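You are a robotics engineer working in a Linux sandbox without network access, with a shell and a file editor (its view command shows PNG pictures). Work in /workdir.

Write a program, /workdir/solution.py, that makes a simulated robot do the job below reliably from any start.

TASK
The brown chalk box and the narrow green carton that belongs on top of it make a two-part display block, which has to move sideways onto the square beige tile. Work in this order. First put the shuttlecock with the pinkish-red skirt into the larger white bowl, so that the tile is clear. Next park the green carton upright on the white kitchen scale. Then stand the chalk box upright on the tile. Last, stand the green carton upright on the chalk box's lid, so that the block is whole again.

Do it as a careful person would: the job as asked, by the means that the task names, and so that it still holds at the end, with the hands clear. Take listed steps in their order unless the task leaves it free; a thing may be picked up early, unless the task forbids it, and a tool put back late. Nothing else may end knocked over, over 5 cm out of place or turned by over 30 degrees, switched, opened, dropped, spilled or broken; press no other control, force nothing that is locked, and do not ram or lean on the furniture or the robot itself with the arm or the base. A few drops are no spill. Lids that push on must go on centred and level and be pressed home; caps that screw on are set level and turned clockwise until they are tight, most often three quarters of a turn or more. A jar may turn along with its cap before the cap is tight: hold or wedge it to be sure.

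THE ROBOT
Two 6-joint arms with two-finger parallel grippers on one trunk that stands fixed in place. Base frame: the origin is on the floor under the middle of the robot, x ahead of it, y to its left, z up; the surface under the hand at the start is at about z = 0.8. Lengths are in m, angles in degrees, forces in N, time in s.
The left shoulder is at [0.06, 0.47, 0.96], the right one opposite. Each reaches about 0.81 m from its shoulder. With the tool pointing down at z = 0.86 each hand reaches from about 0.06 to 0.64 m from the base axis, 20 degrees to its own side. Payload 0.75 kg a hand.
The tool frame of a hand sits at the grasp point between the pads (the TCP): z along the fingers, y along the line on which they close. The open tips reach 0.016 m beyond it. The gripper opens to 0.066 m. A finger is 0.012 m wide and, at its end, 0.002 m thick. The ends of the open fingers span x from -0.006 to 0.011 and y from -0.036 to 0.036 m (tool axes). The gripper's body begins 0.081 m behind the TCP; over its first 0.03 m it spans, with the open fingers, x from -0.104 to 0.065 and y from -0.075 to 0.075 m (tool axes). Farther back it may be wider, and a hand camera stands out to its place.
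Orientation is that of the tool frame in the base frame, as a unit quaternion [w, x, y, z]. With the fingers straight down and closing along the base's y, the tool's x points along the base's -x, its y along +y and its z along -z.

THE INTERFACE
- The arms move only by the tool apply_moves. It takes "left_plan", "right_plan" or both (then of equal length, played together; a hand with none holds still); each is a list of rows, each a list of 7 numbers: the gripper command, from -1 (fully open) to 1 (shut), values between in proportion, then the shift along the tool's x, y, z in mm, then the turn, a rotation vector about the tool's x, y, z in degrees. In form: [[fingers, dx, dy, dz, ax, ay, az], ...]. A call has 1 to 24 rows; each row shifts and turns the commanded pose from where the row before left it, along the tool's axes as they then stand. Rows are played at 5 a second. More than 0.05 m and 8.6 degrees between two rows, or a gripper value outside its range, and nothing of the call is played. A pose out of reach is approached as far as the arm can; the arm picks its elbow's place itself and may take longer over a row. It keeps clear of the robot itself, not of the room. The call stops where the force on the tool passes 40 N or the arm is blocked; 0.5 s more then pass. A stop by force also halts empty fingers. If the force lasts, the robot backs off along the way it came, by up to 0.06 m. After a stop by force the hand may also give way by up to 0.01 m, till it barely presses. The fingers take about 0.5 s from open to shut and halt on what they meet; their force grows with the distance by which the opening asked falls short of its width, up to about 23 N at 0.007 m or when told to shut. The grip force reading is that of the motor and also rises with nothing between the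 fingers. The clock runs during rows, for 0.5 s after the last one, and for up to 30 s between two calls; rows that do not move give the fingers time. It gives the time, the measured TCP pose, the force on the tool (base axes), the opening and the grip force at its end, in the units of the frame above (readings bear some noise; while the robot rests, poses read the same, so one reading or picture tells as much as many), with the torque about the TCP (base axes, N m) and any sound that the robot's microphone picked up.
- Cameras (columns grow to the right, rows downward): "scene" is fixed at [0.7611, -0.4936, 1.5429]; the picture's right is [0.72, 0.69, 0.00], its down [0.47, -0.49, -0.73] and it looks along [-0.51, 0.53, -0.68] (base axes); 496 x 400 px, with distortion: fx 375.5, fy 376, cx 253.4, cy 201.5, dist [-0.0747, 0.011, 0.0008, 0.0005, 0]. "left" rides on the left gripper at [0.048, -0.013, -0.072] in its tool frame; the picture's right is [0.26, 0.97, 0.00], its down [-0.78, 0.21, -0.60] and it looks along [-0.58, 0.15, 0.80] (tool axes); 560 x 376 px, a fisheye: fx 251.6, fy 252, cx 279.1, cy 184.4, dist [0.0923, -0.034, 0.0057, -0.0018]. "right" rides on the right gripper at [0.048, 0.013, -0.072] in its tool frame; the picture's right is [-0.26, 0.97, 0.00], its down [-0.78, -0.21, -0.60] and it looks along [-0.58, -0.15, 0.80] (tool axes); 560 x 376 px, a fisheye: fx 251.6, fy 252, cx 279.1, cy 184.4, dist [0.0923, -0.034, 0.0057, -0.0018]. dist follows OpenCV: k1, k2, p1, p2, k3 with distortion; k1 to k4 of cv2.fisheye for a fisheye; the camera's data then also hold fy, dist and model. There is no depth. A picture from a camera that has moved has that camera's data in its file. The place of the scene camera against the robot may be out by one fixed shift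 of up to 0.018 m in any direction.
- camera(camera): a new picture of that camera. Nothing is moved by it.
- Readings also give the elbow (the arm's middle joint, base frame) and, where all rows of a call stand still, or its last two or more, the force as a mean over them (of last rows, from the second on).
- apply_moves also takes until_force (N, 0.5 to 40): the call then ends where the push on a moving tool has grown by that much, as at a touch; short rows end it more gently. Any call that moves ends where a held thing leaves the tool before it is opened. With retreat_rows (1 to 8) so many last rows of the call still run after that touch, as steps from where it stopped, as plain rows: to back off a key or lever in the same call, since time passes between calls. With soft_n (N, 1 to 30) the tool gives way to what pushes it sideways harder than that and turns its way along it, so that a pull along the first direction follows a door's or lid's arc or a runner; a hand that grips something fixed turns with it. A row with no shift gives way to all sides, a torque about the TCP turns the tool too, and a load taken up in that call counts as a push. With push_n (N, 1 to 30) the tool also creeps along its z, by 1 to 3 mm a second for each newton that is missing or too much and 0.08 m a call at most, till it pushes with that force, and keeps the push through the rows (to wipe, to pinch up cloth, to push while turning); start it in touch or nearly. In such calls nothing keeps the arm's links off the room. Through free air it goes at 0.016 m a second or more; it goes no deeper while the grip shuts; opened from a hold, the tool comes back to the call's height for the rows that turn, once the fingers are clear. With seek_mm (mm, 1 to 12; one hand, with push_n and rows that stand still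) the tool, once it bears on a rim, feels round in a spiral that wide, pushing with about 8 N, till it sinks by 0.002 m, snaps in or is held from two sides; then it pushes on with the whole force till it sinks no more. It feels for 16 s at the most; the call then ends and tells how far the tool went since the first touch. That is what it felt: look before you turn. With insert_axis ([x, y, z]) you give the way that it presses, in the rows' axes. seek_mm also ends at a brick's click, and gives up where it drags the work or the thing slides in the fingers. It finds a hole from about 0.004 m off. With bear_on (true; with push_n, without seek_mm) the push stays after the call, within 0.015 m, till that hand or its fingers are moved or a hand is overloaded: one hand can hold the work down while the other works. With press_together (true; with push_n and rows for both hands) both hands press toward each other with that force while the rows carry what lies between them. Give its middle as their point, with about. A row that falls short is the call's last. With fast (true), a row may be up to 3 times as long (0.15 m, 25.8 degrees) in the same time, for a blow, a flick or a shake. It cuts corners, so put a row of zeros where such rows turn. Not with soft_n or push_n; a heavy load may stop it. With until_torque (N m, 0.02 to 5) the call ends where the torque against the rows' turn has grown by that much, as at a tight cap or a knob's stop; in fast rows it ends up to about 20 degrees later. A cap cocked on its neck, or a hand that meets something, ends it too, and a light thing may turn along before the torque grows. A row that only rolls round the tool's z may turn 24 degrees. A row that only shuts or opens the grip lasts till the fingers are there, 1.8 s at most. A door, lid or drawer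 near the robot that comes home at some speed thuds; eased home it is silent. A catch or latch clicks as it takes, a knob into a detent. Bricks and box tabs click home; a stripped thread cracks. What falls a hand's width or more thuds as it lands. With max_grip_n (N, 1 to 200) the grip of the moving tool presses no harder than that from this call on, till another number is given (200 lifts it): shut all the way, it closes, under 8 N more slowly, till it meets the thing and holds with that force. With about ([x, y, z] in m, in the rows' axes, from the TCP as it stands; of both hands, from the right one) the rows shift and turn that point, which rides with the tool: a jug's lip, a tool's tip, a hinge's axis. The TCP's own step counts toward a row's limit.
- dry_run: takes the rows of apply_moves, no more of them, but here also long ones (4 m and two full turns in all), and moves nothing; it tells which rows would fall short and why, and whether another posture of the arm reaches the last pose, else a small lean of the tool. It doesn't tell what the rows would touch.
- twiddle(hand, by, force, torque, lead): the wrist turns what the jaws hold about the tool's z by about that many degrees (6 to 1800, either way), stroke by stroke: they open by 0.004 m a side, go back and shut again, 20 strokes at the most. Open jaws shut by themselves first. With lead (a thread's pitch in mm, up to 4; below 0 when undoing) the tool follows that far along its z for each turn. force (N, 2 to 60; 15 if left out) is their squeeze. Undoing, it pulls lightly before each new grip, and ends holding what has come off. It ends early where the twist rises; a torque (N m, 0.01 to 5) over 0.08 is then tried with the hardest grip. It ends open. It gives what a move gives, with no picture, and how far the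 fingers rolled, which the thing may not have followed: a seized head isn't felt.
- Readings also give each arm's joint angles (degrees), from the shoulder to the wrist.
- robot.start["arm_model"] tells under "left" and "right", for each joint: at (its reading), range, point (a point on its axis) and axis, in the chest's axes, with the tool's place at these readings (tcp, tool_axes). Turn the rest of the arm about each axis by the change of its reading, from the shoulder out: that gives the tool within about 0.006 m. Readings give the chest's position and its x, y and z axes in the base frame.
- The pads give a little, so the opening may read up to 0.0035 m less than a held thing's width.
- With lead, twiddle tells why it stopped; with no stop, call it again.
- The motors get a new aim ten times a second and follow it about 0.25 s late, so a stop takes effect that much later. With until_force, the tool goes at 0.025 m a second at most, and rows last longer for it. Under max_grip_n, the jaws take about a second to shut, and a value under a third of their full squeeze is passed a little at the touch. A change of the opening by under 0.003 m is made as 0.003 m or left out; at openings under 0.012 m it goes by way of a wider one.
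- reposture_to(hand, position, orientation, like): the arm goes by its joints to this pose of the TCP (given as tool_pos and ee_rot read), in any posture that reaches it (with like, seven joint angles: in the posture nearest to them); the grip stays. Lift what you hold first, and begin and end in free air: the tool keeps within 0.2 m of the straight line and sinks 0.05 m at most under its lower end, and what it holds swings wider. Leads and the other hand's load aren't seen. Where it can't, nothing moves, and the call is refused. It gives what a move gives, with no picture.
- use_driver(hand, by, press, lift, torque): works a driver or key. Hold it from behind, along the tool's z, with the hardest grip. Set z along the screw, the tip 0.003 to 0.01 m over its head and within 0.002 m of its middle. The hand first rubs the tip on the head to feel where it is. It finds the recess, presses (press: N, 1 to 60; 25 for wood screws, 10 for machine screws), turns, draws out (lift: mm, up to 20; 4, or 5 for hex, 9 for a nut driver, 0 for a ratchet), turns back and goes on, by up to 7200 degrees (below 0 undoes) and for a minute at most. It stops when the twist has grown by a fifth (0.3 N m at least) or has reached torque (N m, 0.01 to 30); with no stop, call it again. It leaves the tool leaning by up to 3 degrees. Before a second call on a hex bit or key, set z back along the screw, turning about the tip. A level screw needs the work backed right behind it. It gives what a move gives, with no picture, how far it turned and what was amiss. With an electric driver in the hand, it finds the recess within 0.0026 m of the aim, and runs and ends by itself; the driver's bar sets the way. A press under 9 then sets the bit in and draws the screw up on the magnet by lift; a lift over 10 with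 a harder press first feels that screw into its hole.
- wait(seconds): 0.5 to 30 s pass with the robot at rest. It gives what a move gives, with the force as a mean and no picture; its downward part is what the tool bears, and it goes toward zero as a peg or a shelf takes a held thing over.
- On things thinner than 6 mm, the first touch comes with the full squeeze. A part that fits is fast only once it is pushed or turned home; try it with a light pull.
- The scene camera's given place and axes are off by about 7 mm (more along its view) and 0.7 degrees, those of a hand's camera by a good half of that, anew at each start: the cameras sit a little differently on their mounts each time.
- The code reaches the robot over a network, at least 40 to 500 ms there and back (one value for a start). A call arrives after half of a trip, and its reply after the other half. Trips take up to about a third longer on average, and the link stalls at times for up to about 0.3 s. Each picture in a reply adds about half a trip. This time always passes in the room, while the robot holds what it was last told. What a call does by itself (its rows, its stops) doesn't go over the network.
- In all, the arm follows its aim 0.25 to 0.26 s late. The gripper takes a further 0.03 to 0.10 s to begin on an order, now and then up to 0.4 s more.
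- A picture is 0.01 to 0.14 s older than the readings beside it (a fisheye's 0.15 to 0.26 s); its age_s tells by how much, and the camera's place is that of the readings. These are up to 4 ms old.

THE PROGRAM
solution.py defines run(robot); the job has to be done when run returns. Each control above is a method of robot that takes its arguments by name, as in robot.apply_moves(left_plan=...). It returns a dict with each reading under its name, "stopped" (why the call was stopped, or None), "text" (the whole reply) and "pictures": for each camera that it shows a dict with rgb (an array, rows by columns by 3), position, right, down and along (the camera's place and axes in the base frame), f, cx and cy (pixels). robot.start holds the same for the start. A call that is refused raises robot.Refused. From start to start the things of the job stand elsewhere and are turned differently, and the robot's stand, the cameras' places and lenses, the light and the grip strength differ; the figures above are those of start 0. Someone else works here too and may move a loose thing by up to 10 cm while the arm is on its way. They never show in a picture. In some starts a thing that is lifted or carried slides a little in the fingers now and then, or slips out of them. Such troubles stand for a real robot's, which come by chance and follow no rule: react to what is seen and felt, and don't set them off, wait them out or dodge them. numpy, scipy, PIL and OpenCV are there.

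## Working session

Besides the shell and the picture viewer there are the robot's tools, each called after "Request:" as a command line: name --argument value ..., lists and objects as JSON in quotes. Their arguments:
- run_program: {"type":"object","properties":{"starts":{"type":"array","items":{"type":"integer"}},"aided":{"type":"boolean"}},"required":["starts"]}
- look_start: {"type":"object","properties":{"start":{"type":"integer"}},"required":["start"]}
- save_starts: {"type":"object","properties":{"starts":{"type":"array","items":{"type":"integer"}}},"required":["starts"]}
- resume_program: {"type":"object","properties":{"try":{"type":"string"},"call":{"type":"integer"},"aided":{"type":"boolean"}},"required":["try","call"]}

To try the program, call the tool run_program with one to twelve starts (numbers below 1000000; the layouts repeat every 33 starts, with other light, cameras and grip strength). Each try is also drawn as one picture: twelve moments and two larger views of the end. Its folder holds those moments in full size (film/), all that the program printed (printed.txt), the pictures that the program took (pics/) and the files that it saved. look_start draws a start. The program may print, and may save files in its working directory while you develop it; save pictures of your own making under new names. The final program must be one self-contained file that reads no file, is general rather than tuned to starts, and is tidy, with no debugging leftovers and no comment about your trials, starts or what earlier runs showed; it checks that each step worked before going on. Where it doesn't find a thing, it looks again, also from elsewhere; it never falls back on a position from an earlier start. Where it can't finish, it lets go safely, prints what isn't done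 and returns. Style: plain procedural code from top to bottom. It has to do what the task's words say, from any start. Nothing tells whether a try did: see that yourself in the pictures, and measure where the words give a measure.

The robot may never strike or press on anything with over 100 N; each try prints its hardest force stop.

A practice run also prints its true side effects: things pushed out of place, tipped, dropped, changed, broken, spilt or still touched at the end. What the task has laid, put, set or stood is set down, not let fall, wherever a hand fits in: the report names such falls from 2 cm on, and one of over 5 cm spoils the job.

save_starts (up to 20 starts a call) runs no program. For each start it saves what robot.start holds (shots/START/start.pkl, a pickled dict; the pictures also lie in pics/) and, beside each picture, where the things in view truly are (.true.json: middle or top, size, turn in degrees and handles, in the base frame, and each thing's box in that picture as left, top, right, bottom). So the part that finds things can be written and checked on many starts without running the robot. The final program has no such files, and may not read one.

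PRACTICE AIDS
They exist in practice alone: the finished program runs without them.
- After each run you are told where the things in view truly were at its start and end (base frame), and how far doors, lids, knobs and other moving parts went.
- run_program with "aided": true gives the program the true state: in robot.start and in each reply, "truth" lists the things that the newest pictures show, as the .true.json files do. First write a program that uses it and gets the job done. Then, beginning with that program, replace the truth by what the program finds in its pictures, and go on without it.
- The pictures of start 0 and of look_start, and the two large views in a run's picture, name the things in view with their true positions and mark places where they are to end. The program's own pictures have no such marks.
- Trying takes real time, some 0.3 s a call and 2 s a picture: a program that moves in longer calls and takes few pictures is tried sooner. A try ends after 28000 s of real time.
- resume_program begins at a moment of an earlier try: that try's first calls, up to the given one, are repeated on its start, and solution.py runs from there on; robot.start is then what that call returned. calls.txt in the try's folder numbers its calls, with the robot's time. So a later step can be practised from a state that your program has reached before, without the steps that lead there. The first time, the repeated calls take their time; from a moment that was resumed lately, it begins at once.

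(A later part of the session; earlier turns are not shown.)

```bash
cd /workdir && ls && cat vision.py
```

```text
dbg.py
e1.py
e2.py
e3.py
e4.py
e5.py
e6.py
e7.py
geo.py
kin.py
mont.py
pics
runs
shots
solution.py
start0
summ.py
v
vision.py
vlog.py
import cv2
import numpy as np
from scipy.spatial.transform import Rotation

UP = np.array([0.0, 0.0, 1.0])
TABLE_Z = 0.8
OPENING = 0.066
CAMERA_ON_HAND = {"left": [0.048, -0.013, -0.0725], "right": [0.048, 0.013, -0.0725]}
# Outline of one open finger in tool axes: outer edge, tip, inner edge.
FINGER = np.array([[13.0, 45.9, -8.0], [8.0, 35.4, 16.8], [8.0, 33.0, 16.8],
                   [-1.7, 33.0, 16.8], [-15.0, 36.7, -20.0]]) / 1000

# Log(red / green) and log(blue / green) of each material, less those of the table.
COLOURS = {"table": (0.0, 0.0), "tile": (0.08, -0.04), "brown": (0.08, -0.23), "green": (-0.19, -0.13),
           "white": (-0.15, 0.12), "mint": (-0.28, 0.07), "red": (0.7, 0.25)}


def turn(vector):
    return Rotation.from_rotvec(vector).as_matrix()


def unit(v):
    return v / (np.linalg.norm(v, axis=-1, keepdims=True) + 1e-12)


def rectangle(length, width, radius=0.0):
    angles = np.radians([0, 30, 60, 90] if radius else [45])
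    points = []
    for k, (sx, sy) in enumerate([(1, 1), (-1, 1), (-1, -1), (1, -1)]):
        for a in angles + k * np.pi / 2:
            points.append([sx * (length / 2 - radius) + radius * np.cos(a),
                           sy * (width / 2 - radius) + radius * np.sin(a), 0.0])
    return np.array(points)


def solid(outline, profile, rotation=np.eye(3), shift=(0, 0, 0)):
    """Samples of a solid made of rings: the outline, scaled, at each (height, scale) of the profile.

    edges holds point, direction and both face normals; faces holds point and normal times area.
    """
    profile = [(profile[0][0], 1e-3)] + profile + [(profile[-1][0], 1e-3)]
    rings = np.array([outline * scale + height * UP for height, scale in profile])
    following = np.roll(rings, -1, 1)
    normals = unit(np.cross(following[1:] - rings[:-1], rings[1:] - following[:-1]))
    edges, faces = [], []
    for k, i in np.ndindex(normals.shape[:2]):
        a, b, c, d, normal = rings[k, i], following[k, i], rings[k + 1, i], following[k + 1, i], normals[k, i]
        for start, end, other in [(a, c, normals[k, i - 1]), (a, b, normals[max(k - 1, 0), i])]:
            if normal @ other < 0.999:
                count = max(1, round(np.linalg.norm(end - start) / 0.004))
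                edges += [(start + (end - start) * (j + 0.5) / count, unit(end - start), normal, other)
                          for j in range(count)]
        m, n = (int(np.ceil(np.linalg.norm(e) / 0.05)) for e in (b + d - a - c, c + d - a - b))
        for s, t in (np.array(list(np.ndindex(2 * m, n))) + 0.5) / [2 * m, n]:
            p, q = a + (b - a) * s, c + (d - c) * s
            area = np.linalg.norm(np.cross((b - a) * (1 - t) + (d - c) * t, q - p)) / (2 * m * n)
            faces.append((p + (q - p) * t, normal * area))
    edges, faces = np.array(edges) @ rotation.T, np.array(faces) @ rotation.T
    edges[:, 0] += shift
    faces[:, 0] += shift
    return {"edges": edges, "faces": faces, "creases": len(outline) == 4}


def block(length, width, height, radius=0.0):
    return dict(solid(rectangle(length, width, radius), [(0, 1), (height, 1)]), size=(length, width, height))


def circle(count):
    angles = np.arange(count) * 2 * np.pi / count
    return np.stack([np.cos(angles), np.sin(angles), 0 * angles], 1)


# Each origin is the middle of the base; the shuttlecock's lies under its cork, with x towards the tip.
SHAPES = {
    "box": dict(block(0.130, 0.060, 0.118), colour="brown", hiders=["green"], period=180),
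    "carton": dict(block(0.046, 0.040, 0.137), colour="green", hiders=[], period=180),
    "tile": dict(block(0.120, 0.120, 0.012), colour="tile", hiders=["white", "red", "brown", "green"], period=90),
    "scale": dict(block(0.220, 0.170, 0.018, 0.018), colour="white", hiders=["brown", "green"], period=180),
    "bowl": dict(solid(circle(24), [(0, 0.034), (0.015, 0.051), (0.04, 0.066), (0.068, 0.075)]),
                 colour="white", hiders=["red"], period=1),
    "shuttlecock": dict(solid(circle(16), [(-0.069, 0.0265), (-0.0105, 0.013), (-0.01, 0.0165), (0.009, 0.0165),
                                           (0.017, 0.0143), (0.023, 0.008), (0.025, 0.002)],
                              turn([0, np.radians(95), 0]), (0, 0, 0.0175)), colour="red", hiders=[], period=360),
}


def pixels(picture, points):
    """Fisheye projection of points given in the camera's axes."""
    x, y, z = np.moveaxis(points, -1, 0)
    radius = np.hypot(x, y) + 1e-9
    angle = np.arctan2(radius, z)
    k1, k2, k3, k4 = (float(k) for k in picture["dist"])
    a2 = angle * angle
    scale = angle * (1 + a2 * (k1 + a2 * (k2 + a2 * (k3 + a2 * k4)))) / radius
    scale = np.where(angle < 1.3, scale, 10 / radius)
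    return np.stack([picture["f"] * x * scale + picture["cx"], picture["fy"] * y * scale + picture["cy"]], -1)


def sample(image, at):
    """Image values at sub-pixel places, zero outside."""
    at = np.asarray(at, np.float32)
    values = cv2.remap(image, at.reshape(len(at), -1, 2), None, cv2.INTER_LINEAR)
    return values.reshape(at.shape[:-1] + image.shape[2:])


def chroma(logs):
    return np.dstack([logs[..., 0] - logs[..., 1], logs[..., 2] - logs[..., 1]])


def table_colour(picture):
    smooth = cv2.GaussianBlur(picture["rgb"].astype(np.float32), (0, 0), 1.0)
    tint = chroma(np.log(smooth + 15))
    beige = ((smooth[..., 0] > 120) & (smooth[..., 0] < 248) & (np.abs(tint[..., 0] - 0.2) < 0.16)
             & (np.abs(tint[..., 1] + 0.16) < 0.16))
    return np.median(tint[beige], 0)


def materials(rgb, table):
    """Per-pixel share of each material, allowing for channels that are over-exposed."""
    logs = np.log(cv2.GaussianBlur(rgb.astype(np.float32), (0, 0), 0.8) + 15)
    tint, full = chroma(logs), np.float32(np.log(268))
    weights = {}
    for name, colour in COLOURS.items():
        u, v = np.float32(table + colour)
        green = logs[..., 2] - v
        expected = chroma(np.minimum(np.dstack([green + u, green, logs[..., 2]]), full))
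        spread = 0.16 if name == "red" else 0.045
        weights[name] = (1 + (((tint - expected) / spread) ** 2).sum(2) / 4) ** -3
    light = logs.max(2)
    weights["white"] *= 2 * np.clip((light - np.log(125)) / 0.4, 0, 1)
    lit = np.clip((light - np.log(50)) / 0.3, 0, 1)
    return {name: w * lit for name, w in weights.items()}


def finger_mask(picture, axes, place, gap):
    """One where neither the hand's own fingers nor the lens rim are in the way."""
    rows, columns = np.indices(picture["rgb"].shape[:2])
    free = (np.hypot(columns - picture["cx"], rows - picture["cy"]) < 280).astype(np.uint8)
    root = [FINGER[1] + 3.0 * (FINGER[0] - FINGER[1]), [-0.02, 0.09, -0.05], FINGER[3] + 2.3 * (FINGER[4] - FINGER[3])]
    ring = np.vstack([FINGER[3:0:-1], root]) - [0, (OPENING - gap) / 2, 0]
    ring = np.concatenate([np.linspace(a, b, 12) for a, b in zip(ring, np.roll(ring, -1, 0))])
    for side in (1, -1):
        cv2.fillPoly(free, [np.int32(pixels(picture, (ring * [1, side, 1] - place) @ axes))], 0)
    return cv2.erode(free, np.ones((5, 5), np.uint8), borderValue=0).astype(np.float32)


def make_view(picture, tcp, tool, gap, mount, table):
    """A hand picture with all that the fits need. mount: the camera's axes and place on the hand."""
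    axes, place = mount
    smooth = cv2.GaussianBlur(picture["rgb"].astype(np.float32), (0, 0), 0.6)
    roots = np.sqrt(smooth + 10)
    contrast = np.dstack([roots.mean(2), 3 * (roots[..., 0] - roots[..., 1]), 3 * (roots[..., 2] - roots[..., 1])])
    return {"picture": picture, "tcp": tcp, "axes": tool @ axes, "offset": tool @ place, "contrast": contrast,
            "share": materials(picture["rgb"], table), "free": finger_mask(picture, axes, place, gap)}


def camera_pose(view, lean):
    return lean @ view["axes"], view["tcp"] + lean @ view["offset"]


def evidence(view, name):
    """Per pixel: towards 1 on the thing's colours, -1 on others, 0 where something may hide it."""
    shape = SHAPES[name]
    own, hiders, rest = (np.max([view["share"][c] for c in names] + [0 * view["free"]], 0) for names in
                         ([shape["colour"]], shape["hiders"], set(COLOURS) - {shape["colour"], *shape["hiders"]}))
    rest += 0.004
    seen = (own - rest) / (own + rest + np.maximum(hiders - np.maximum(own, rest), 0))
    if name == "shuttlecock":
        seen = cv2.morphologyEx(seen, cv2.MORPH_CLOSE, cv2.getStructuringElement(cv2.MORPH_ELLIPSE, (13, 13)))
    return seen * view["free"]


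def find_mount(picture, axes, place):
    """The camera's true place on the hand, from the outline of the open fingers."""
    bright = cv2.GaussianBlur(picture["rgb"].max(2).astype(np.float32), (0, 0), 0.7)
    points, ahead, outward = [], [], []
    for side in (1, -1):
        corners = FINGER * [1, side, 1]
        for i, steps in [(0, np.linspace(0.1, 0.85, 12)), (2, np.linspace(0.25, 0.75, 6)), (3, np.linspace(0.05, 0.7, 12))]:
            points += [corners[i] + s * (corners[i + 1] - corners[i]) for s in steps]
            ahead += [0.001 * side * unit(corners[i + 1] - corners[i])] * len(steps)
    points, ahead = np.array(points), np.array(ahead)
    at = pixels(picture, (points - place) @ axes)
    normals = unit(pixels(picture, (points + ahead - place) @ axes) - at)[:, ::-1] * [-1, 1]

    def steps_at(places, width):
        at = pixels(picture, (points - places[:, None]) @ axes)
        return np.sqrt(np.clip(sample(bright, at + width * normals) - sample(bright, at - width * normals), 0, None))

    grid = np.stack(np.meshgrid(*[np.arange(-6, 7)] * 3), -1).reshape(-1, 3)
    for spacing, width in [(0.002, 4.0), (0.0005, 1.5), (0.00012, 0.7)]:
        places = place + spacing * grid
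        steps = steps_at(places, width)
        place = places[steps.sum(1).argmax()]
    return place, float((steps_at(place[None], 2.0) > 5).mean())


def edge_field(view, blur):
    """Sharp edges as doubled-angle vectors of their normals, spread over blur pixels."""
    smooth = cv2.GaussianBlur(view["contrast"], (0, 0), 0.9)
    smooth -= cv2.GaussianBlur(smooth, (0, 0), 4.0)
    gx, gy = (cv2.Sobel(smooth, cv2.CV_32F, dx, 1 - dx) / 8 for dx in (1, 0))
    field = np.dstack([(gx * gx - gy * gy).sum(2), 2 * (gx * gy).sum(2)])
    power = np.linalg.norm(field, axis=2)
    field *= (view["free"] / (cv2.dilate(power, np.ones((9, 9), np.uint8)) + 0.012))[..., None]
    field = cv2.GaussianBlur(field, (0, 0), blur) * blur
    return field / np.maximum(np.linalg.norm(field, axis=2, keepdims=True), 1)


def coverage(view, lean, name, seen, places, rotation):
    """For each place: the mean evidence over the thing's outline there, and the share of it in view."""
    axes, eye = camera_pose(view, lean)
    points, normals = np.float32(np.moveaxis(SHAPES[name]["faces"] @ rotation.T @ axes, 1, 0))
    rays = np.float32((places - eye) @ axes)[:, None] + points
    areas = np.maximum(-np.einsum("pij,ij->pi", rays, normals), 0) / np.einsum("pij,pij->pi", rays, rays) ** 1.5
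    areas /= areas.sum(1, keepdims=True) + 1e-9
    at = pixels(view["picture"], rays)
    return (areas * sample(seen, at)).sum(1), (areas * sample(view["free"], at)).sum(1)


def outline_score(view, lean, name, field, places, rotation):
    """For each place: how well the picture's edges follow the thing's outline there."""
    axes, eye = camera_pose(view, lean)
    edges = SHAPES[name]["edges"]
    points, along, first, second = np.float32(np.moveaxis(edges[::len(edges) // 110 + 1] @ rotation.T @ axes, 1, 0))
    rays = np.float32((places - eye) @ axes)[:, None] + points
    outline = np.einsum("pij,ij->pi", rays, first) * np.einsum("pij,ij->pi", rays, second) < 0
    place, edge = np.nonzero(outline)
    at = pixels(view["picture"], rays[outline])
    tx, ty = unit(pixels(view["picture"], rays[outline] + 0.002 * along[edge]) - at).T
    found = sample(field, np.resize(at, (len(at) // 1000 + 1, 1000, 2))).reshape(-1, 2)[:len(at)]
    scores = found[:, 0] * (ty * ty - tx * tx) - found[:, 1] * 2 * tx * ty
    return np.bincount(place, scores, len(places)) / (outline.sum(1) + 1)


def match_edges(view, lean, name, pose, seen, reach):
    """Seek the picture's edges within reach pixels of the thing's visible edges."""
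    axes, eye = camera_pose(view, lean)
    points, along, first, second = np.moveaxis(SHAPES[name]["edges"] @ pose["R"].T, 1, 0)
    points = points + pose["p"]
    facing = np.array([(unit(eye - points) * n).sum(1) for n in (first, second)])
    outline = (facing.max(0) > 0) & (facing.min(0) < 0.04)
    keep = outline | ((facing.min(0) > 0.15) & SHAPES[name]["creases"])
    at = pixels(view["picture"], (points - eye) @ axes)
    keep &= sample(view["free"], at[None])[0] > 0.99
    if keep.sum() < 5:
        return None
    points, along, at, outline, away = points[keep], along[keep], at[keep], outline[keep], (first + second)[keep]
    slopes = np.stack([pixels(view["picture"], (points + 1e-5 * e - eye) @ axes) - at for e in np.eye(3)], 2) / 1e-5
    tangents = unit(np.einsum("nij,nj->ni", slopes, along))
    normals = tangents[:, ::-1] * [1, -1]
    normals *= np.sign(np.einsum("ni,nij,nj->n", normals, slopes, away))[:, None]
    offsets = np.arange(-reach - 3, reach + 3.1, 0.5)
    lines = at[:, None] + normals[:, None] * offsets[:, None]
    profile = np.mean([sample(view["contrast"], lines + s * tangents[:, None]) for s in (-2, 0, 2)], 0)
    inside, free = sample(seen, lines), sample(view["free"], lines)
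    step = np.linalg.norm(profile[:, 8:-4] - profile[:, 4:-8], axis=2) * (np.minimum(free[:, :-12], free[:, 12:]) > 0.99)
    gate = np.where(outline[:, None], np.clip((inside[:, :-12] - inside[:, 12:]) / 2, 0.1, 1), 0.5)
    strength = np.sqrt(step) * gate
    offsets = offsets[6:-6]
    peak = np.zeros(step.shape, bool)
    peak[:, 1:-1] = (step[:, 1:-1] >= step[:, :-2]) & (step[:, 1:-1] > step[:, 2:]) & (step[:, 1:-1] > 0.15)
    best = np.argmax(strength * peak * np.exp(-0.5 * (offsets / reach) ** 2), 1).clip(1, len(offsets) - 2)
    rows = np.arange(len(best))
    before, top, after = (step[rows, best + k] for k in (-1, 0, 1))
    miss = offsets[best] + 0.25 * (before - after) / np.minimum(before - 2 * top + after, -1e-6) * peak[rows, best]
    trust = np.minimum(strength[rows, best] / 0.6, 1) * peak[rows, best]
    return points, np.einsum("ni,nij->nj", normals, slopes), miss, trust


def refine(view, lean, lean_slack, poses, seen):
    """Fit things and the hand's lean to the picture's edges. Each pose keeps near its base height z and upright."""
    poses = {name: dict(pose) for name, pose in poses.items()}
    lean_before, size = lean, 3 + 6 * len(poses)
    for reach in (12, 12, 8, 8, 5, 5, 3, 3, 2):
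        normal, pull = np.zeros((size, size)), np.zeros(size)
        stiffness = np.full(size, np.radians(lean_slack) ** -2)
        drift = np.zeros(size)
        drift[:3] = Rotation.from_matrix(lean @ lean_before.T).as_rotvec()
        for i, (name, pose) in enumerate(poses.items()):
            part = slice(3 + 6 * i, 9 + 6 * i)
            tilt = np.radians(pose.get("tilt_slack", 0.1))
            stiffness[part] = np.array([0.03, 0.03, 0.005, tilt, tilt, 0.3]) ** -2
            drift[part] = [0, 0, pose["p"][2] - pose["z"], *np.cross(UP, pose["R"][:, 2])[:2], 0]
            pose["edges"] = 0.0
            found = match_edges(view, lean, name, pose, seen[name], reach)
            if found is None:
                continue
            points, slopes, miss, trust = found
            rates = np.zeros((len(points), size))
            rates[:, :3] = -np.cross(points - view["tcp"], slopes)
            rates[:, part] = np.hstack([slopes, np.cross(points - pose["p"], slopes)])
            weights = trust / (1 + (2.5 * miss / reach) ** 2) / max(1.5, reach / 2) ** 2
            normal += rates.T @ (rates * weights[:, None])
            pull += rates.T @ (weights * miss)
            pose["edges"] = float(np.mean(trust * (np.abs(miss) < 1.3)))
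        change = np.linalg.solve(normal + np.diag(stiffness), pull - stiffness * drift)
        lean = turn(change[:3]) @ lean
        for pose, step in zip(poses.values(), change[3:].reshape(-1, 6)):
            pose["p"], pose["R"] = pose["p"] + step[:3], turn(step[3:]) @ pose["R"]
    for name, pose in poses.items():
        fill, shown = coverage(view, lean, name, seen[name], pose["p"][None], pose["R"])
        pose["shown"], pose["fill"] = float(shown[0]), float(fill[0] / (shown[0] + 1e-6))
        pose["score"] = (pose["edges"] + 0.5 * pose["fill"]) * pose["shown"] ** 0.3
    return poses, lean


def search(view, lean, lean_slack, name, around, radius, tilt_slack=0.1):
    """The best fit of an upright thing with its base within radius of a place."""
    steps = np.arange(-radius, radius + 1e-6, 0.01)
    places = around + np.array([[x, y, 0] for x in steps for y in steps if np.hypot(x, y) < radius + 0.005])
    middle = around + UP * SHAPES[name]["faces"][:, 0, 2].mean()
    blur = min(1.5 / np.linalg.norm(middle - camera_pose(view, lean)[1]), 10.0)
    seen, field = evidence(view, name), edge_field(view, blur)
    soft = cv2.GaussianBlur(seen, (0, 0), 2.0)
    rotations = [turn(UP * np.radians(yaw)) for yaw in range(0, SHAPES[name]["period"], 10)]
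    scores = np.array([coverage(view, lean, name, soft, places, r)[0] + outline_score(view, lean, name, field, places, r)
                       for r in rotations])
    fits = []
    for _ in range(8):
        k, i = np.unravel_index(scores.argmax(), scores.shape)
        guess = {"p": places[i], "R": rotations[k], "z": around[2], "tilt_slack": tilt_slack}
        poses, fitted = refine(view, lean, lean_slack, {name: guess}, {name: seen})
        fits.append((poses[name], fitted))
        scores[np.ix_(np.arange(k - 1, k + 2) % len(scores), np.linalg.norm(places - places[i], axis=1) < 0.016)] = -9
    return max(fits, key=lambda fit: fit[0]["score"])
```

```bash
cd /workdir && cat solution.py && cat dbg.py geo.py kin.py e7.py
```

```text
import numpy as np, time, pickle
from scipy.spatial.transform import Rotation as Rot
np.set_printoptions(precision=4,suppress=True,linewidth=200)
SH={'left':np.array([.06,.47,.96]),'right':np.array([.06,-.47,.96])}
S={}
LOG=[]
def Rof(q): return Rot.from_quat([q[1],q[2],q[3],q[0]]).as_matrix()
def axes(h,t): return Rot.from_euler('ZY',[h,180-t],degrees=True).as_matrix()
def wrap(a,p=360): return (a+p/2)%p-p/2
def hd(h): return np.array([np.cos(np.radians(h)),np.sin(np.radians(h)),0])
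UP=np.array([0,0,1.])
def within(hand,pos,h,t):
    pos=np.array(pos,float)
    for _ in range(60):
        d=pos-0.2*axes(h,t)[:,2]-SH[hand]
        if np.linalg.norm(d)<0.585: break
        pos[:2]-=0.003*d[:2]/np.linalg.norm(d[:2])
    return pos
def note(r):
    S['r']=r
    for t in r.get('truth',[]):
        if 'centre' in t and 'yaw' in t:
            old=S['T'].get(t['name'])
            if old is not None and np.linalg.norm(np.subtract(old['centre'],t['centre']))>0.0015: S['chg'].append((t['name'],t['centre'],t['yaw'],t['tilt']))
            S['T'][t['name']]=t
def tcp(hand): return np.array(S['r'][hand+'_tool_pos'])
def play(hand,shift,R=None,step=0.025,hold=0,**kw):
    R0=S['aim'][hand]; R=R0 if R is None else R
    turn=Rot.from_matrix(R0.T@R).as_rotvec()
    n=int(max(1,np.ceil(np.linalg.norm(shift)/step),np.ceil(np.degrees(np.linalg.norm(turn))/6)))
    rows=[]
    for i in range(n):
        Ri=R0@Rot.from_rotvec(turn*i/n).as_matrix()
        rows.append([S['grip'][hand],*(1000*Ri.T@shift/n),*np.degrees(turn/n)])
    rows+=[[S['grip'][hand],0,0,0,0,0,0]]*hold
    for i in range(0,len(rows),24):
        r=S['robot'].apply_moves(**{hand+'_plan':[[float(v) for v in row] for row in rows[i:i+24]]},**kw)
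        S['r']=r
    S['aim'][hand]=R
    e=Rot.from_matrix(Rof(r[hand+'_ee_rot'])@R.T).as_rotvec(degrees=True)
    print('  mv',hand[0],'t',r['t'],np.round(shift*1000,1),'->',tcp(hand),'rot',np.round(e,1),'F',r[hand+'_wrist_force'],'gap',r[hand+'_finger_gap'],r[hand+'_grasp_force'],'J',r[hand+'_joint angles'],r['stopped'] or '')
    return r
def go(hand,pos,h,t,tol=0.02,step=0.025):
    play(hand,np.array(pos)-tcp(hand),axes(h,t),step)
    for _ in range(3):
        e=np.array(pos)-tcp(hand)
        if np.linalg.norm(e)<tol: break
        play(hand,e)
def grip(hand,g,n=4):
    S['grip'][hand]=g; return play(hand,np.zeros(3),hold=n)
def look(tag,*cams):
    for c in cams:
        r=S['robot'].camera(camera=c); keep=S['r']; note(r); S['r']=keep
        LOG.append(dict(tag=tag,cam=c,pic=r['pictures'][c],read={k:v for k,v in keep.items() if k not in('pictures','truth','text')},T=dict(S['T']),seen=[t['name'] for t in r['truth']]))
    print('LOOK',tag,cams,S['chg']); S['chg']=[]
def at(n): return np.array(S['T'][n]['centre'])
def run(robot):
    try: job(robot)
    finally: pickle.dump(LOG,open('log.pkl','wb'))
def job(robot):
    S.update(robot=robot,T={},chg=[],grip={'left':-1,'right':-1},aim={h:Rof(robot.start[h+'_ee_rot']) for h in SH}); note(robot.start)
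    go('left',[.18,.24,1.2],-15,15); go('right',[.2,-.18,1.17],15,15)
    play('left',np.zeros(3))
    look('survey','left','right','scene')
    # shuttlecock
    def cork():
        o=S['T']['pink shuttlecock']; h=o['yaw']+90
        c=at('pink shuttlecock')+hd(h)*0.028; c[2]=0.83
        return c,h
    c,h=cork(); go('right',within('right',c+[-.03,0,.13],h,10),h,10); play('right',np.zeros(3)); look('sh1','right')
    c,h=cork(); go('right',c+[-.01,0,.055],h,10,.003); look('sh2','right')
    c,h=cork(); go('right',c+[0,0,.003],h,10,.002,.012); look('sh3','right','scene')
    grip('right',1); look('sh4','right')
    play('right',UP*.11); look('sh5','right')
    b=at('mixing bowl'); go('right',[b[0],b[1]+.09,.97],h,10); play('right',np.zeros(3)); look('bowl1','right')
    b=at('mixing bowl')+hd(h)*.028; go('right',[b[0],b[1],.91],h,10,.004); look('bowl2','right')
    go('right',[b[0],b[1],.842],h,10,.003,.012); look('bowl3','right','scene')
    grip('right',-.4); look('bowl4','right')
    play('right',UP*.13); S['grip']['right']=-1; play('right',np.array([-.03,0,.02])); look('bowl5','right')
    tl=at('swatch tile'); ph=np.degrees(np.arctan2(*(tl-SH['left'])[1::-1]))
    go('right',[tl[0]-.03,tl[1]-.02,.97],10,5); play('right',np.zeros(3)); look('tile1','right')
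    oh=ph+165
    go('right',[tl[0],tl[1]-.2,1.05],60,15)
    go('right',[*(tl-hd(oh)*.22)[:2],1.07],oh,30); play('right',np.zeros(3)); look('obs','right','scene')
    # carton to the scale
    def near(yaw,pos,p):
        az=np.degrees(np.arctan2(*(pos-SH['left'])[1::-1])); return az+wrap(yaw-az,p)
    def take(name,tag,t,depth,p,half,fwd=0):
        def g():
            c=at(name); h=near(S['T'][name]['yaw'],c,p); return c+UP*(half-depth)+hd(h)*fwd,h
        c,h=g(); go('left',within('left',c-hd(h)*.10+UP*(depth+.07),h,t),h,t); play('left',np.zeros(3)); look(tag+'1','left')
        c,h=g(); go('left',within('left',c-hd(h)*.04+UP*(depth+.045),h,t),h,t,.003); look(tag+'2','left')
        c,h=g(); go('left',c-axes(h,t)[:,2]*(depth+.028),h,t,.0015); look(tag+'3','left')
        c,h=g(); go('left',c,h,t,.002,.01); look(tag+'4','left','scene')
        grip('left',1); look(tag+'5','left'); z=tcp('left')
        play('left',UP*.045,step=.015); look(tag+'6','left','scene')
        return z-c+UP*(2*half-depth),h
    def put(tag,c,h,t,cams):
        go('left',c+UP*.03,h,t,.003); look(tag+'2','left',*cams)
        play('left',-UP*.022,step=.008)
        for i in range(4): play('left',-UP*.004)
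        look(tag+'3','left',*cams)
        grip('left',-1); look(tag+'4','left',*cams)
        play('left',-axes(h,t)[:,2]*.07,step=.015); look(tag+'5','left')
        play('left',-hd(h)*.07+UP*.03); look(tag+'6','left',*cams)
    off,h=take('gel carton','ca',25,.04,90,.068)
    sc=at('kitchen scale')+[.018,0,.009]
    h2=-60
    go('left',sc+[-.03,.04,.26],h2,25);
    go('left',sc-hd(h2)*.08+UP*.17,h2,25); look('sc1','left','right')
    put('sc',sc+UP*off[2],h2,25,['scene'])
    go('left',[.25,.3,1.1],-40,20)
    off,h=take('chalk box','bo',22,.025,180,.0585,.004)
    tl=at('swatch tile')+UP*.006
    play('left',UP*.02)
    go('left',tl-hd(ph)*.1+UP*(off[2]+.06),ph,22); look('ti1','left','right')
    put('ti',tl+UP*off[2]+hd(ph)*.004,ph,22,['right','scene'])
    go('left',[.25,.25,1.1],-55,30)
    off,h=take('gel carton','cb',40,.04,90,.068)
    play('left',UP*.10)
    bx=at('chalk box')+UP*.0605
    go('left',bx-hd(ph)*.15+UP*(off[2]+.04),ph,40); look('li1','left','right')
    put('li',bx+UP*off[2],ph,40,['right','scene'])
from geo import *
import vision as V, time
np.set_printoptions(precision=1,suppress=True,linewidth=220)
NM={'box':'chalk box','carton':'gel carton','tile':'swatch tile','scale':'kitchen scale','bowl':'mixing bowl'}
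def base(T,n):
    if n=='shuttlecock':
        o=T['pink shuttlecock']; h=np.radians(o['yaw']+90); return np.array(o['centre'])+[.022*np.cos(h),.022*np.sin(h),-.019],o['yaw']+90
    o=T[NM[n]]; return np.array([o['centre'][0],o['centre'][1],o['foot_top_z'][0]]), o['yaw']+(90 if n=='scale' else 0)
def yaw(R): return np.degrees(np.arctan2(R[1,0],R[0,0]))
def wrap(a,p): return (a+p/2)%p-p/2
def mount_of(p,read,cam):
    ax=Rof(read[cam+'_ee_rot']).T@camR(p)
    pl,q=V.find_mount(p,ax,np.array(V.CAMERA_ON_HAND[cam])); return (ax,pl),q
def view_of(p,read,cam,mount,table):
    return V.make_view(p,np.array(read[cam+'_tool_pos']),Rof(read[cam+'_ee_rot']),read[cam+'_finger_gap'],mount,table)
def canvas(v,k=1.0):
    im=v['picture']['rgb'][...,::-1].copy(); im[v['free']<.5]//=2; im[v['free']<.5,0]+=40
    return cv2.resize(im,None,fx=k,fy=k,interpolation=cv2.INTER_CUBIC)
def draw(im,v,lean,n,pose,k=1.0,col=(255,0,0)):
    ax,eye=V.camera_pose(v,lean); P,al,a,b=np.moveaxis(V.SHAPES[n]['edges']@pose['R'].T,1,0); P=P+pose['p']
    fa,fb=((eye-P)*a).sum(1)>0,((eye-P)*b).sum(1)>0; vis=(fa|fb) if V.SHAPES[n]['creases'] else fa^fb
    for u in V.pixels(v['picture'],(P[vis]-eye)@ax):
        x,y=np.round((u+.5)*k-.5).astype(int)
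        if 0<=x<im.shape[1] and 0<=y<im.shape[0]: im[y,x]=col
def rv(R): return Rot.from_matrix(R).as_rotvec(degrees=True)

def rep(tag,n,pose,lean,b,y,t=0):
    print(tag,'%6s err'%n[:6],(pose['p']-b)*1e3,'yaw %.1f'%wrap(yaw(pose['R'])-y,V.SHAPES[n]['period']),'lean',rv(lean)[:2],'e %.2f f %.2f sh %.2f sc %.2f t %.1f'%(pose['edges'],pose['fill'],pose['shown'],pose['score'],t))
import numpy as np, cv2, json, pickle
from scipy.spatial.transform import Rotation as Rot
def Rof(q): return Rot.from_quat([q[1],q[2],q[3],q[0]]).as_matrix()
def camR(p):
    R=np.array([p['right'],p['down'],p['along']],float).T
    u,s,vt=np.linalg.svd(R); return u@vt
def proj_c(p,X):
    x,y,z=X[...,0],X[...,1],X[...,2]; k=p['dist']
    if p['model']=='fisheye':
        r=np.hypot(x,y)+1e-12; th=np.arctan2(r,z); t2=th*th
        s=th*(1+t2*(k[0]+t2*(k[1]+t2*(k[2]+t2*k[3]))))/r
        a,b=x*s,y*s
    else:
        a,b=x/z,y/z; r2=a*a+b*b; s=1+r2*(k[0]+r2*(k[1]+r2*k[4]))
        a,b=a*s+2*k[2]*a*b+k[3]*(r2+2*a*a), b*s+k[2]*(r2+2*b*b)+2*k[3]*a*b
    return np.stack([p['f']*a+p['cx'],p['fy']*b+p['cy']],-1)
def proj(p,X,R=None,t=None):
    R=camR(p) if R is None else R; t=np.array(p['position']) if t is None else t
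    return proj_c(p,(np.asarray(X)-t)@R)
def corners(c,size,yaw):
    s=np.array([[i,j,k] for i in(-1,1) for j in(-1,1) for k in(-1,1)])*np.array(size)/2
    return s@Rot.from_euler('z',yaw,degrees=True).as_matrix().T+c
EDG=[(i,j) for i in range(8) for j in range(i+1,8) if bin(i^j).count('1')==1]
def draw_box(im,p,c,size,yaw,col,R=None,t=None,k=1):
    C=corners(c,size,yaw)
    for i,j in EDG:
        uv=proj(p,C[i]+np.linspace(0,1,12)[:,None]*(C[j]-C[i]),R,t)
        cv2.polylines(im,[np.int32(((uv+0.5)*k-0.5)*16)],False,col,1,cv2.LINE_AA,4)
def load_start(s):
    d=pickle.load(open(f'/workdir/shots/{s}/start.pkl','rb')); T={}
    for c in ('scene','left','right'):
        for t in json.load(open(f'/workdir/shots/{s}/pics/000_{c}.true.json'))['things']: T.setdefault(t['name'],t)
    return d,T
def tile(ims,n):
    ims=list(ims)
    while len(ims)%n: ims.append(ims[0]*0)
    return np.vstack([np.hstack(ims[i:i+n]) for i in range(0,len(ims),n)])
import numpy as np
from scipy.spatial.transform import Rotation as Rot
SH={'left':np.array([.06,.47,.96]),'right':np.array([.06,-.47,.96])}
def axes(h,t):
    return Rot.from_euler('ZY',[h,180-t],degrees=True).as_matrix()
def joints(hand,pos,R):
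    d=np.asarray(pos)-0.2*R[:,2]-SH[hand]
    D=np.linalg.norm(d); az=np.arctan2(d[1],d[0])
    c=(D*D+.3**2-.306**2)/(2*D*.3)
    pit=np.arctan2(d[2],np.hypot(d[0],d[1]))-np.arccos(np.clip(c,-1,1))
    F=Rot.from_euler('ZY',[az,np.pi/2-pit]).as_matrix()
    a=Rot.from_matrix(F.T@R).as_euler('ZYZ',degrees=True)
    c2=(D*D+.306**2-.3**2)/(2*D*.306)
    up=90-np.degrees(np.arctan2(d[2],np.hypot(d[0],d[1]))+np.arccos(np.clip(c2,-1,1)))-11.3
    return D,np.degrees(az),up,90-up-np.degrees(pit),*a
if __name__=='__main__':
    np.set_printoptions(precision=3,suppress=True,linewidth=200)
    print(axes(0,0),axes(0,30))
    print(np.array(joints('left',[0.3069, 0.1773, 1.1164],axes(0,0))))
    print(np.array(joints('right',[0.2767, -0.0876, 1.1365],axes(0,0))))
    from geo import *
    d,T=load_start(0)
    for hand,box in(('left',[(x,y,z) for x in(.22,.3,.4,.5,.58) for y in (-.02,.1,.2,.3) for z in (.8,.92)]+[(x,y,1.06) for x in(.28,.4,.52) for y in(.03,.15,.27)]+[(x,y,.82) for x in(.2,.5) for y in(.4,.5)]),
                    ('right',[(x,y,z) for x in(.22,.3,.4,.5,.55) for y in (-.44,-.3,-.15,0,.08) for z in (.8,.86)])):
        p=d['pictures'][hand]; R0=Rof(d[hand+'_ee_rot']); Rc=R0.T@camR(p); pc=(p['position']-d[hand+'_tool_pos'])@R0
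        m=np.load(f'v/fmask_{hand}.npy'); m[:100,150:]=0 if hand=='left' else m[:100,150:]; 
        m[:95]=0; m[:170,400:]=0 if hand=='left' else m[:170,400:]; m[:170,:160]=0 if hand=='right' else m[:170,:160]
        out=[]
        for x in np.arange(.1,.36,.04):
          for y in np.arange(0,.45,.05)*(1 if hand=='left' else -1):
            for z in np.arange(1.12,1.32,.04):
              for h in range(-40,41,20):
                for t in (0,10,20,30):
                    R=axes(h,t); j=joints(hand,[x,y,z],R)
                    if j[0]>.58 or j[5]>118 or j[5]<20: continue
                    uv=proj(p,np.array(box),R@Rc,np.array([x,y,z])+R@pc)
                    ok=(uv[:,0]>5)&(uv[:,0]<555)&(uv[:,1]>5)&(uv[:,1]<370)&(np.hypot(*(uv-[279,184]).T)<280)
                    ui=np.clip(uv.astype(int),0,[559,375])
                    out.append((np.mean(ok*(1-m[ui[:,1],ui[:,0]])),x,y,z,h,t,*j))
        out.sort(reverse=True); print(hand); print(np.array(out[:10]))
from dbg import *
import sys
L=pickle.load(open(sys.argv[1]+'/log.pkl','rb')); pre=sys.argv[2].split(',')
M={};TB={};ims=[]
WH={'ca':['carton'],'cb':['carton'],'bo':['box'],'sc':['scale','carton'],'bowl':['bowl'],'tile':['tile'],'obs':['tile'],'ti':['box'],'li':['box','carton'],'sh':['shuttlecock','tile']}
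for e in L:
    c=e['cam']
    if c=='scene': continue
    if c not in M: M[c],q=mount_of(e['pic'],e['read'],c); TB[c]=V.table_colour(e['pic']); print(c,M[c][1],q)
    if not any(e['tag'].startswith(p) for p in pre): continue
    v=view_of(e['pic'],e['read'],c,M[c],TB[c]); im=canvas(v)
    for n in WH.get(e['tag'].rstrip('0123456789'),['box','carton','scale'] if c=='left' else ['bowl','tile','shuttlecock']):
        b,y=base(e['T'],n); t0=time.time()
        pose,lean=V.search(v,np.eye(3),2.5,n,b+[.01,-.01,0],.06 if n=='tile' else .11)
        rep(e['tag']+' '+c[0],n,pose,lean,b,y,time.time()-t0)
        draw(im,v,lean,n,pose)
    cv2.putText(im,e['tag']+' '+c,(5,366),0,0.7,(0,255,255),2); ims.append(im)
cv2.imwrite('v/a.png',tile(ims,3))
```

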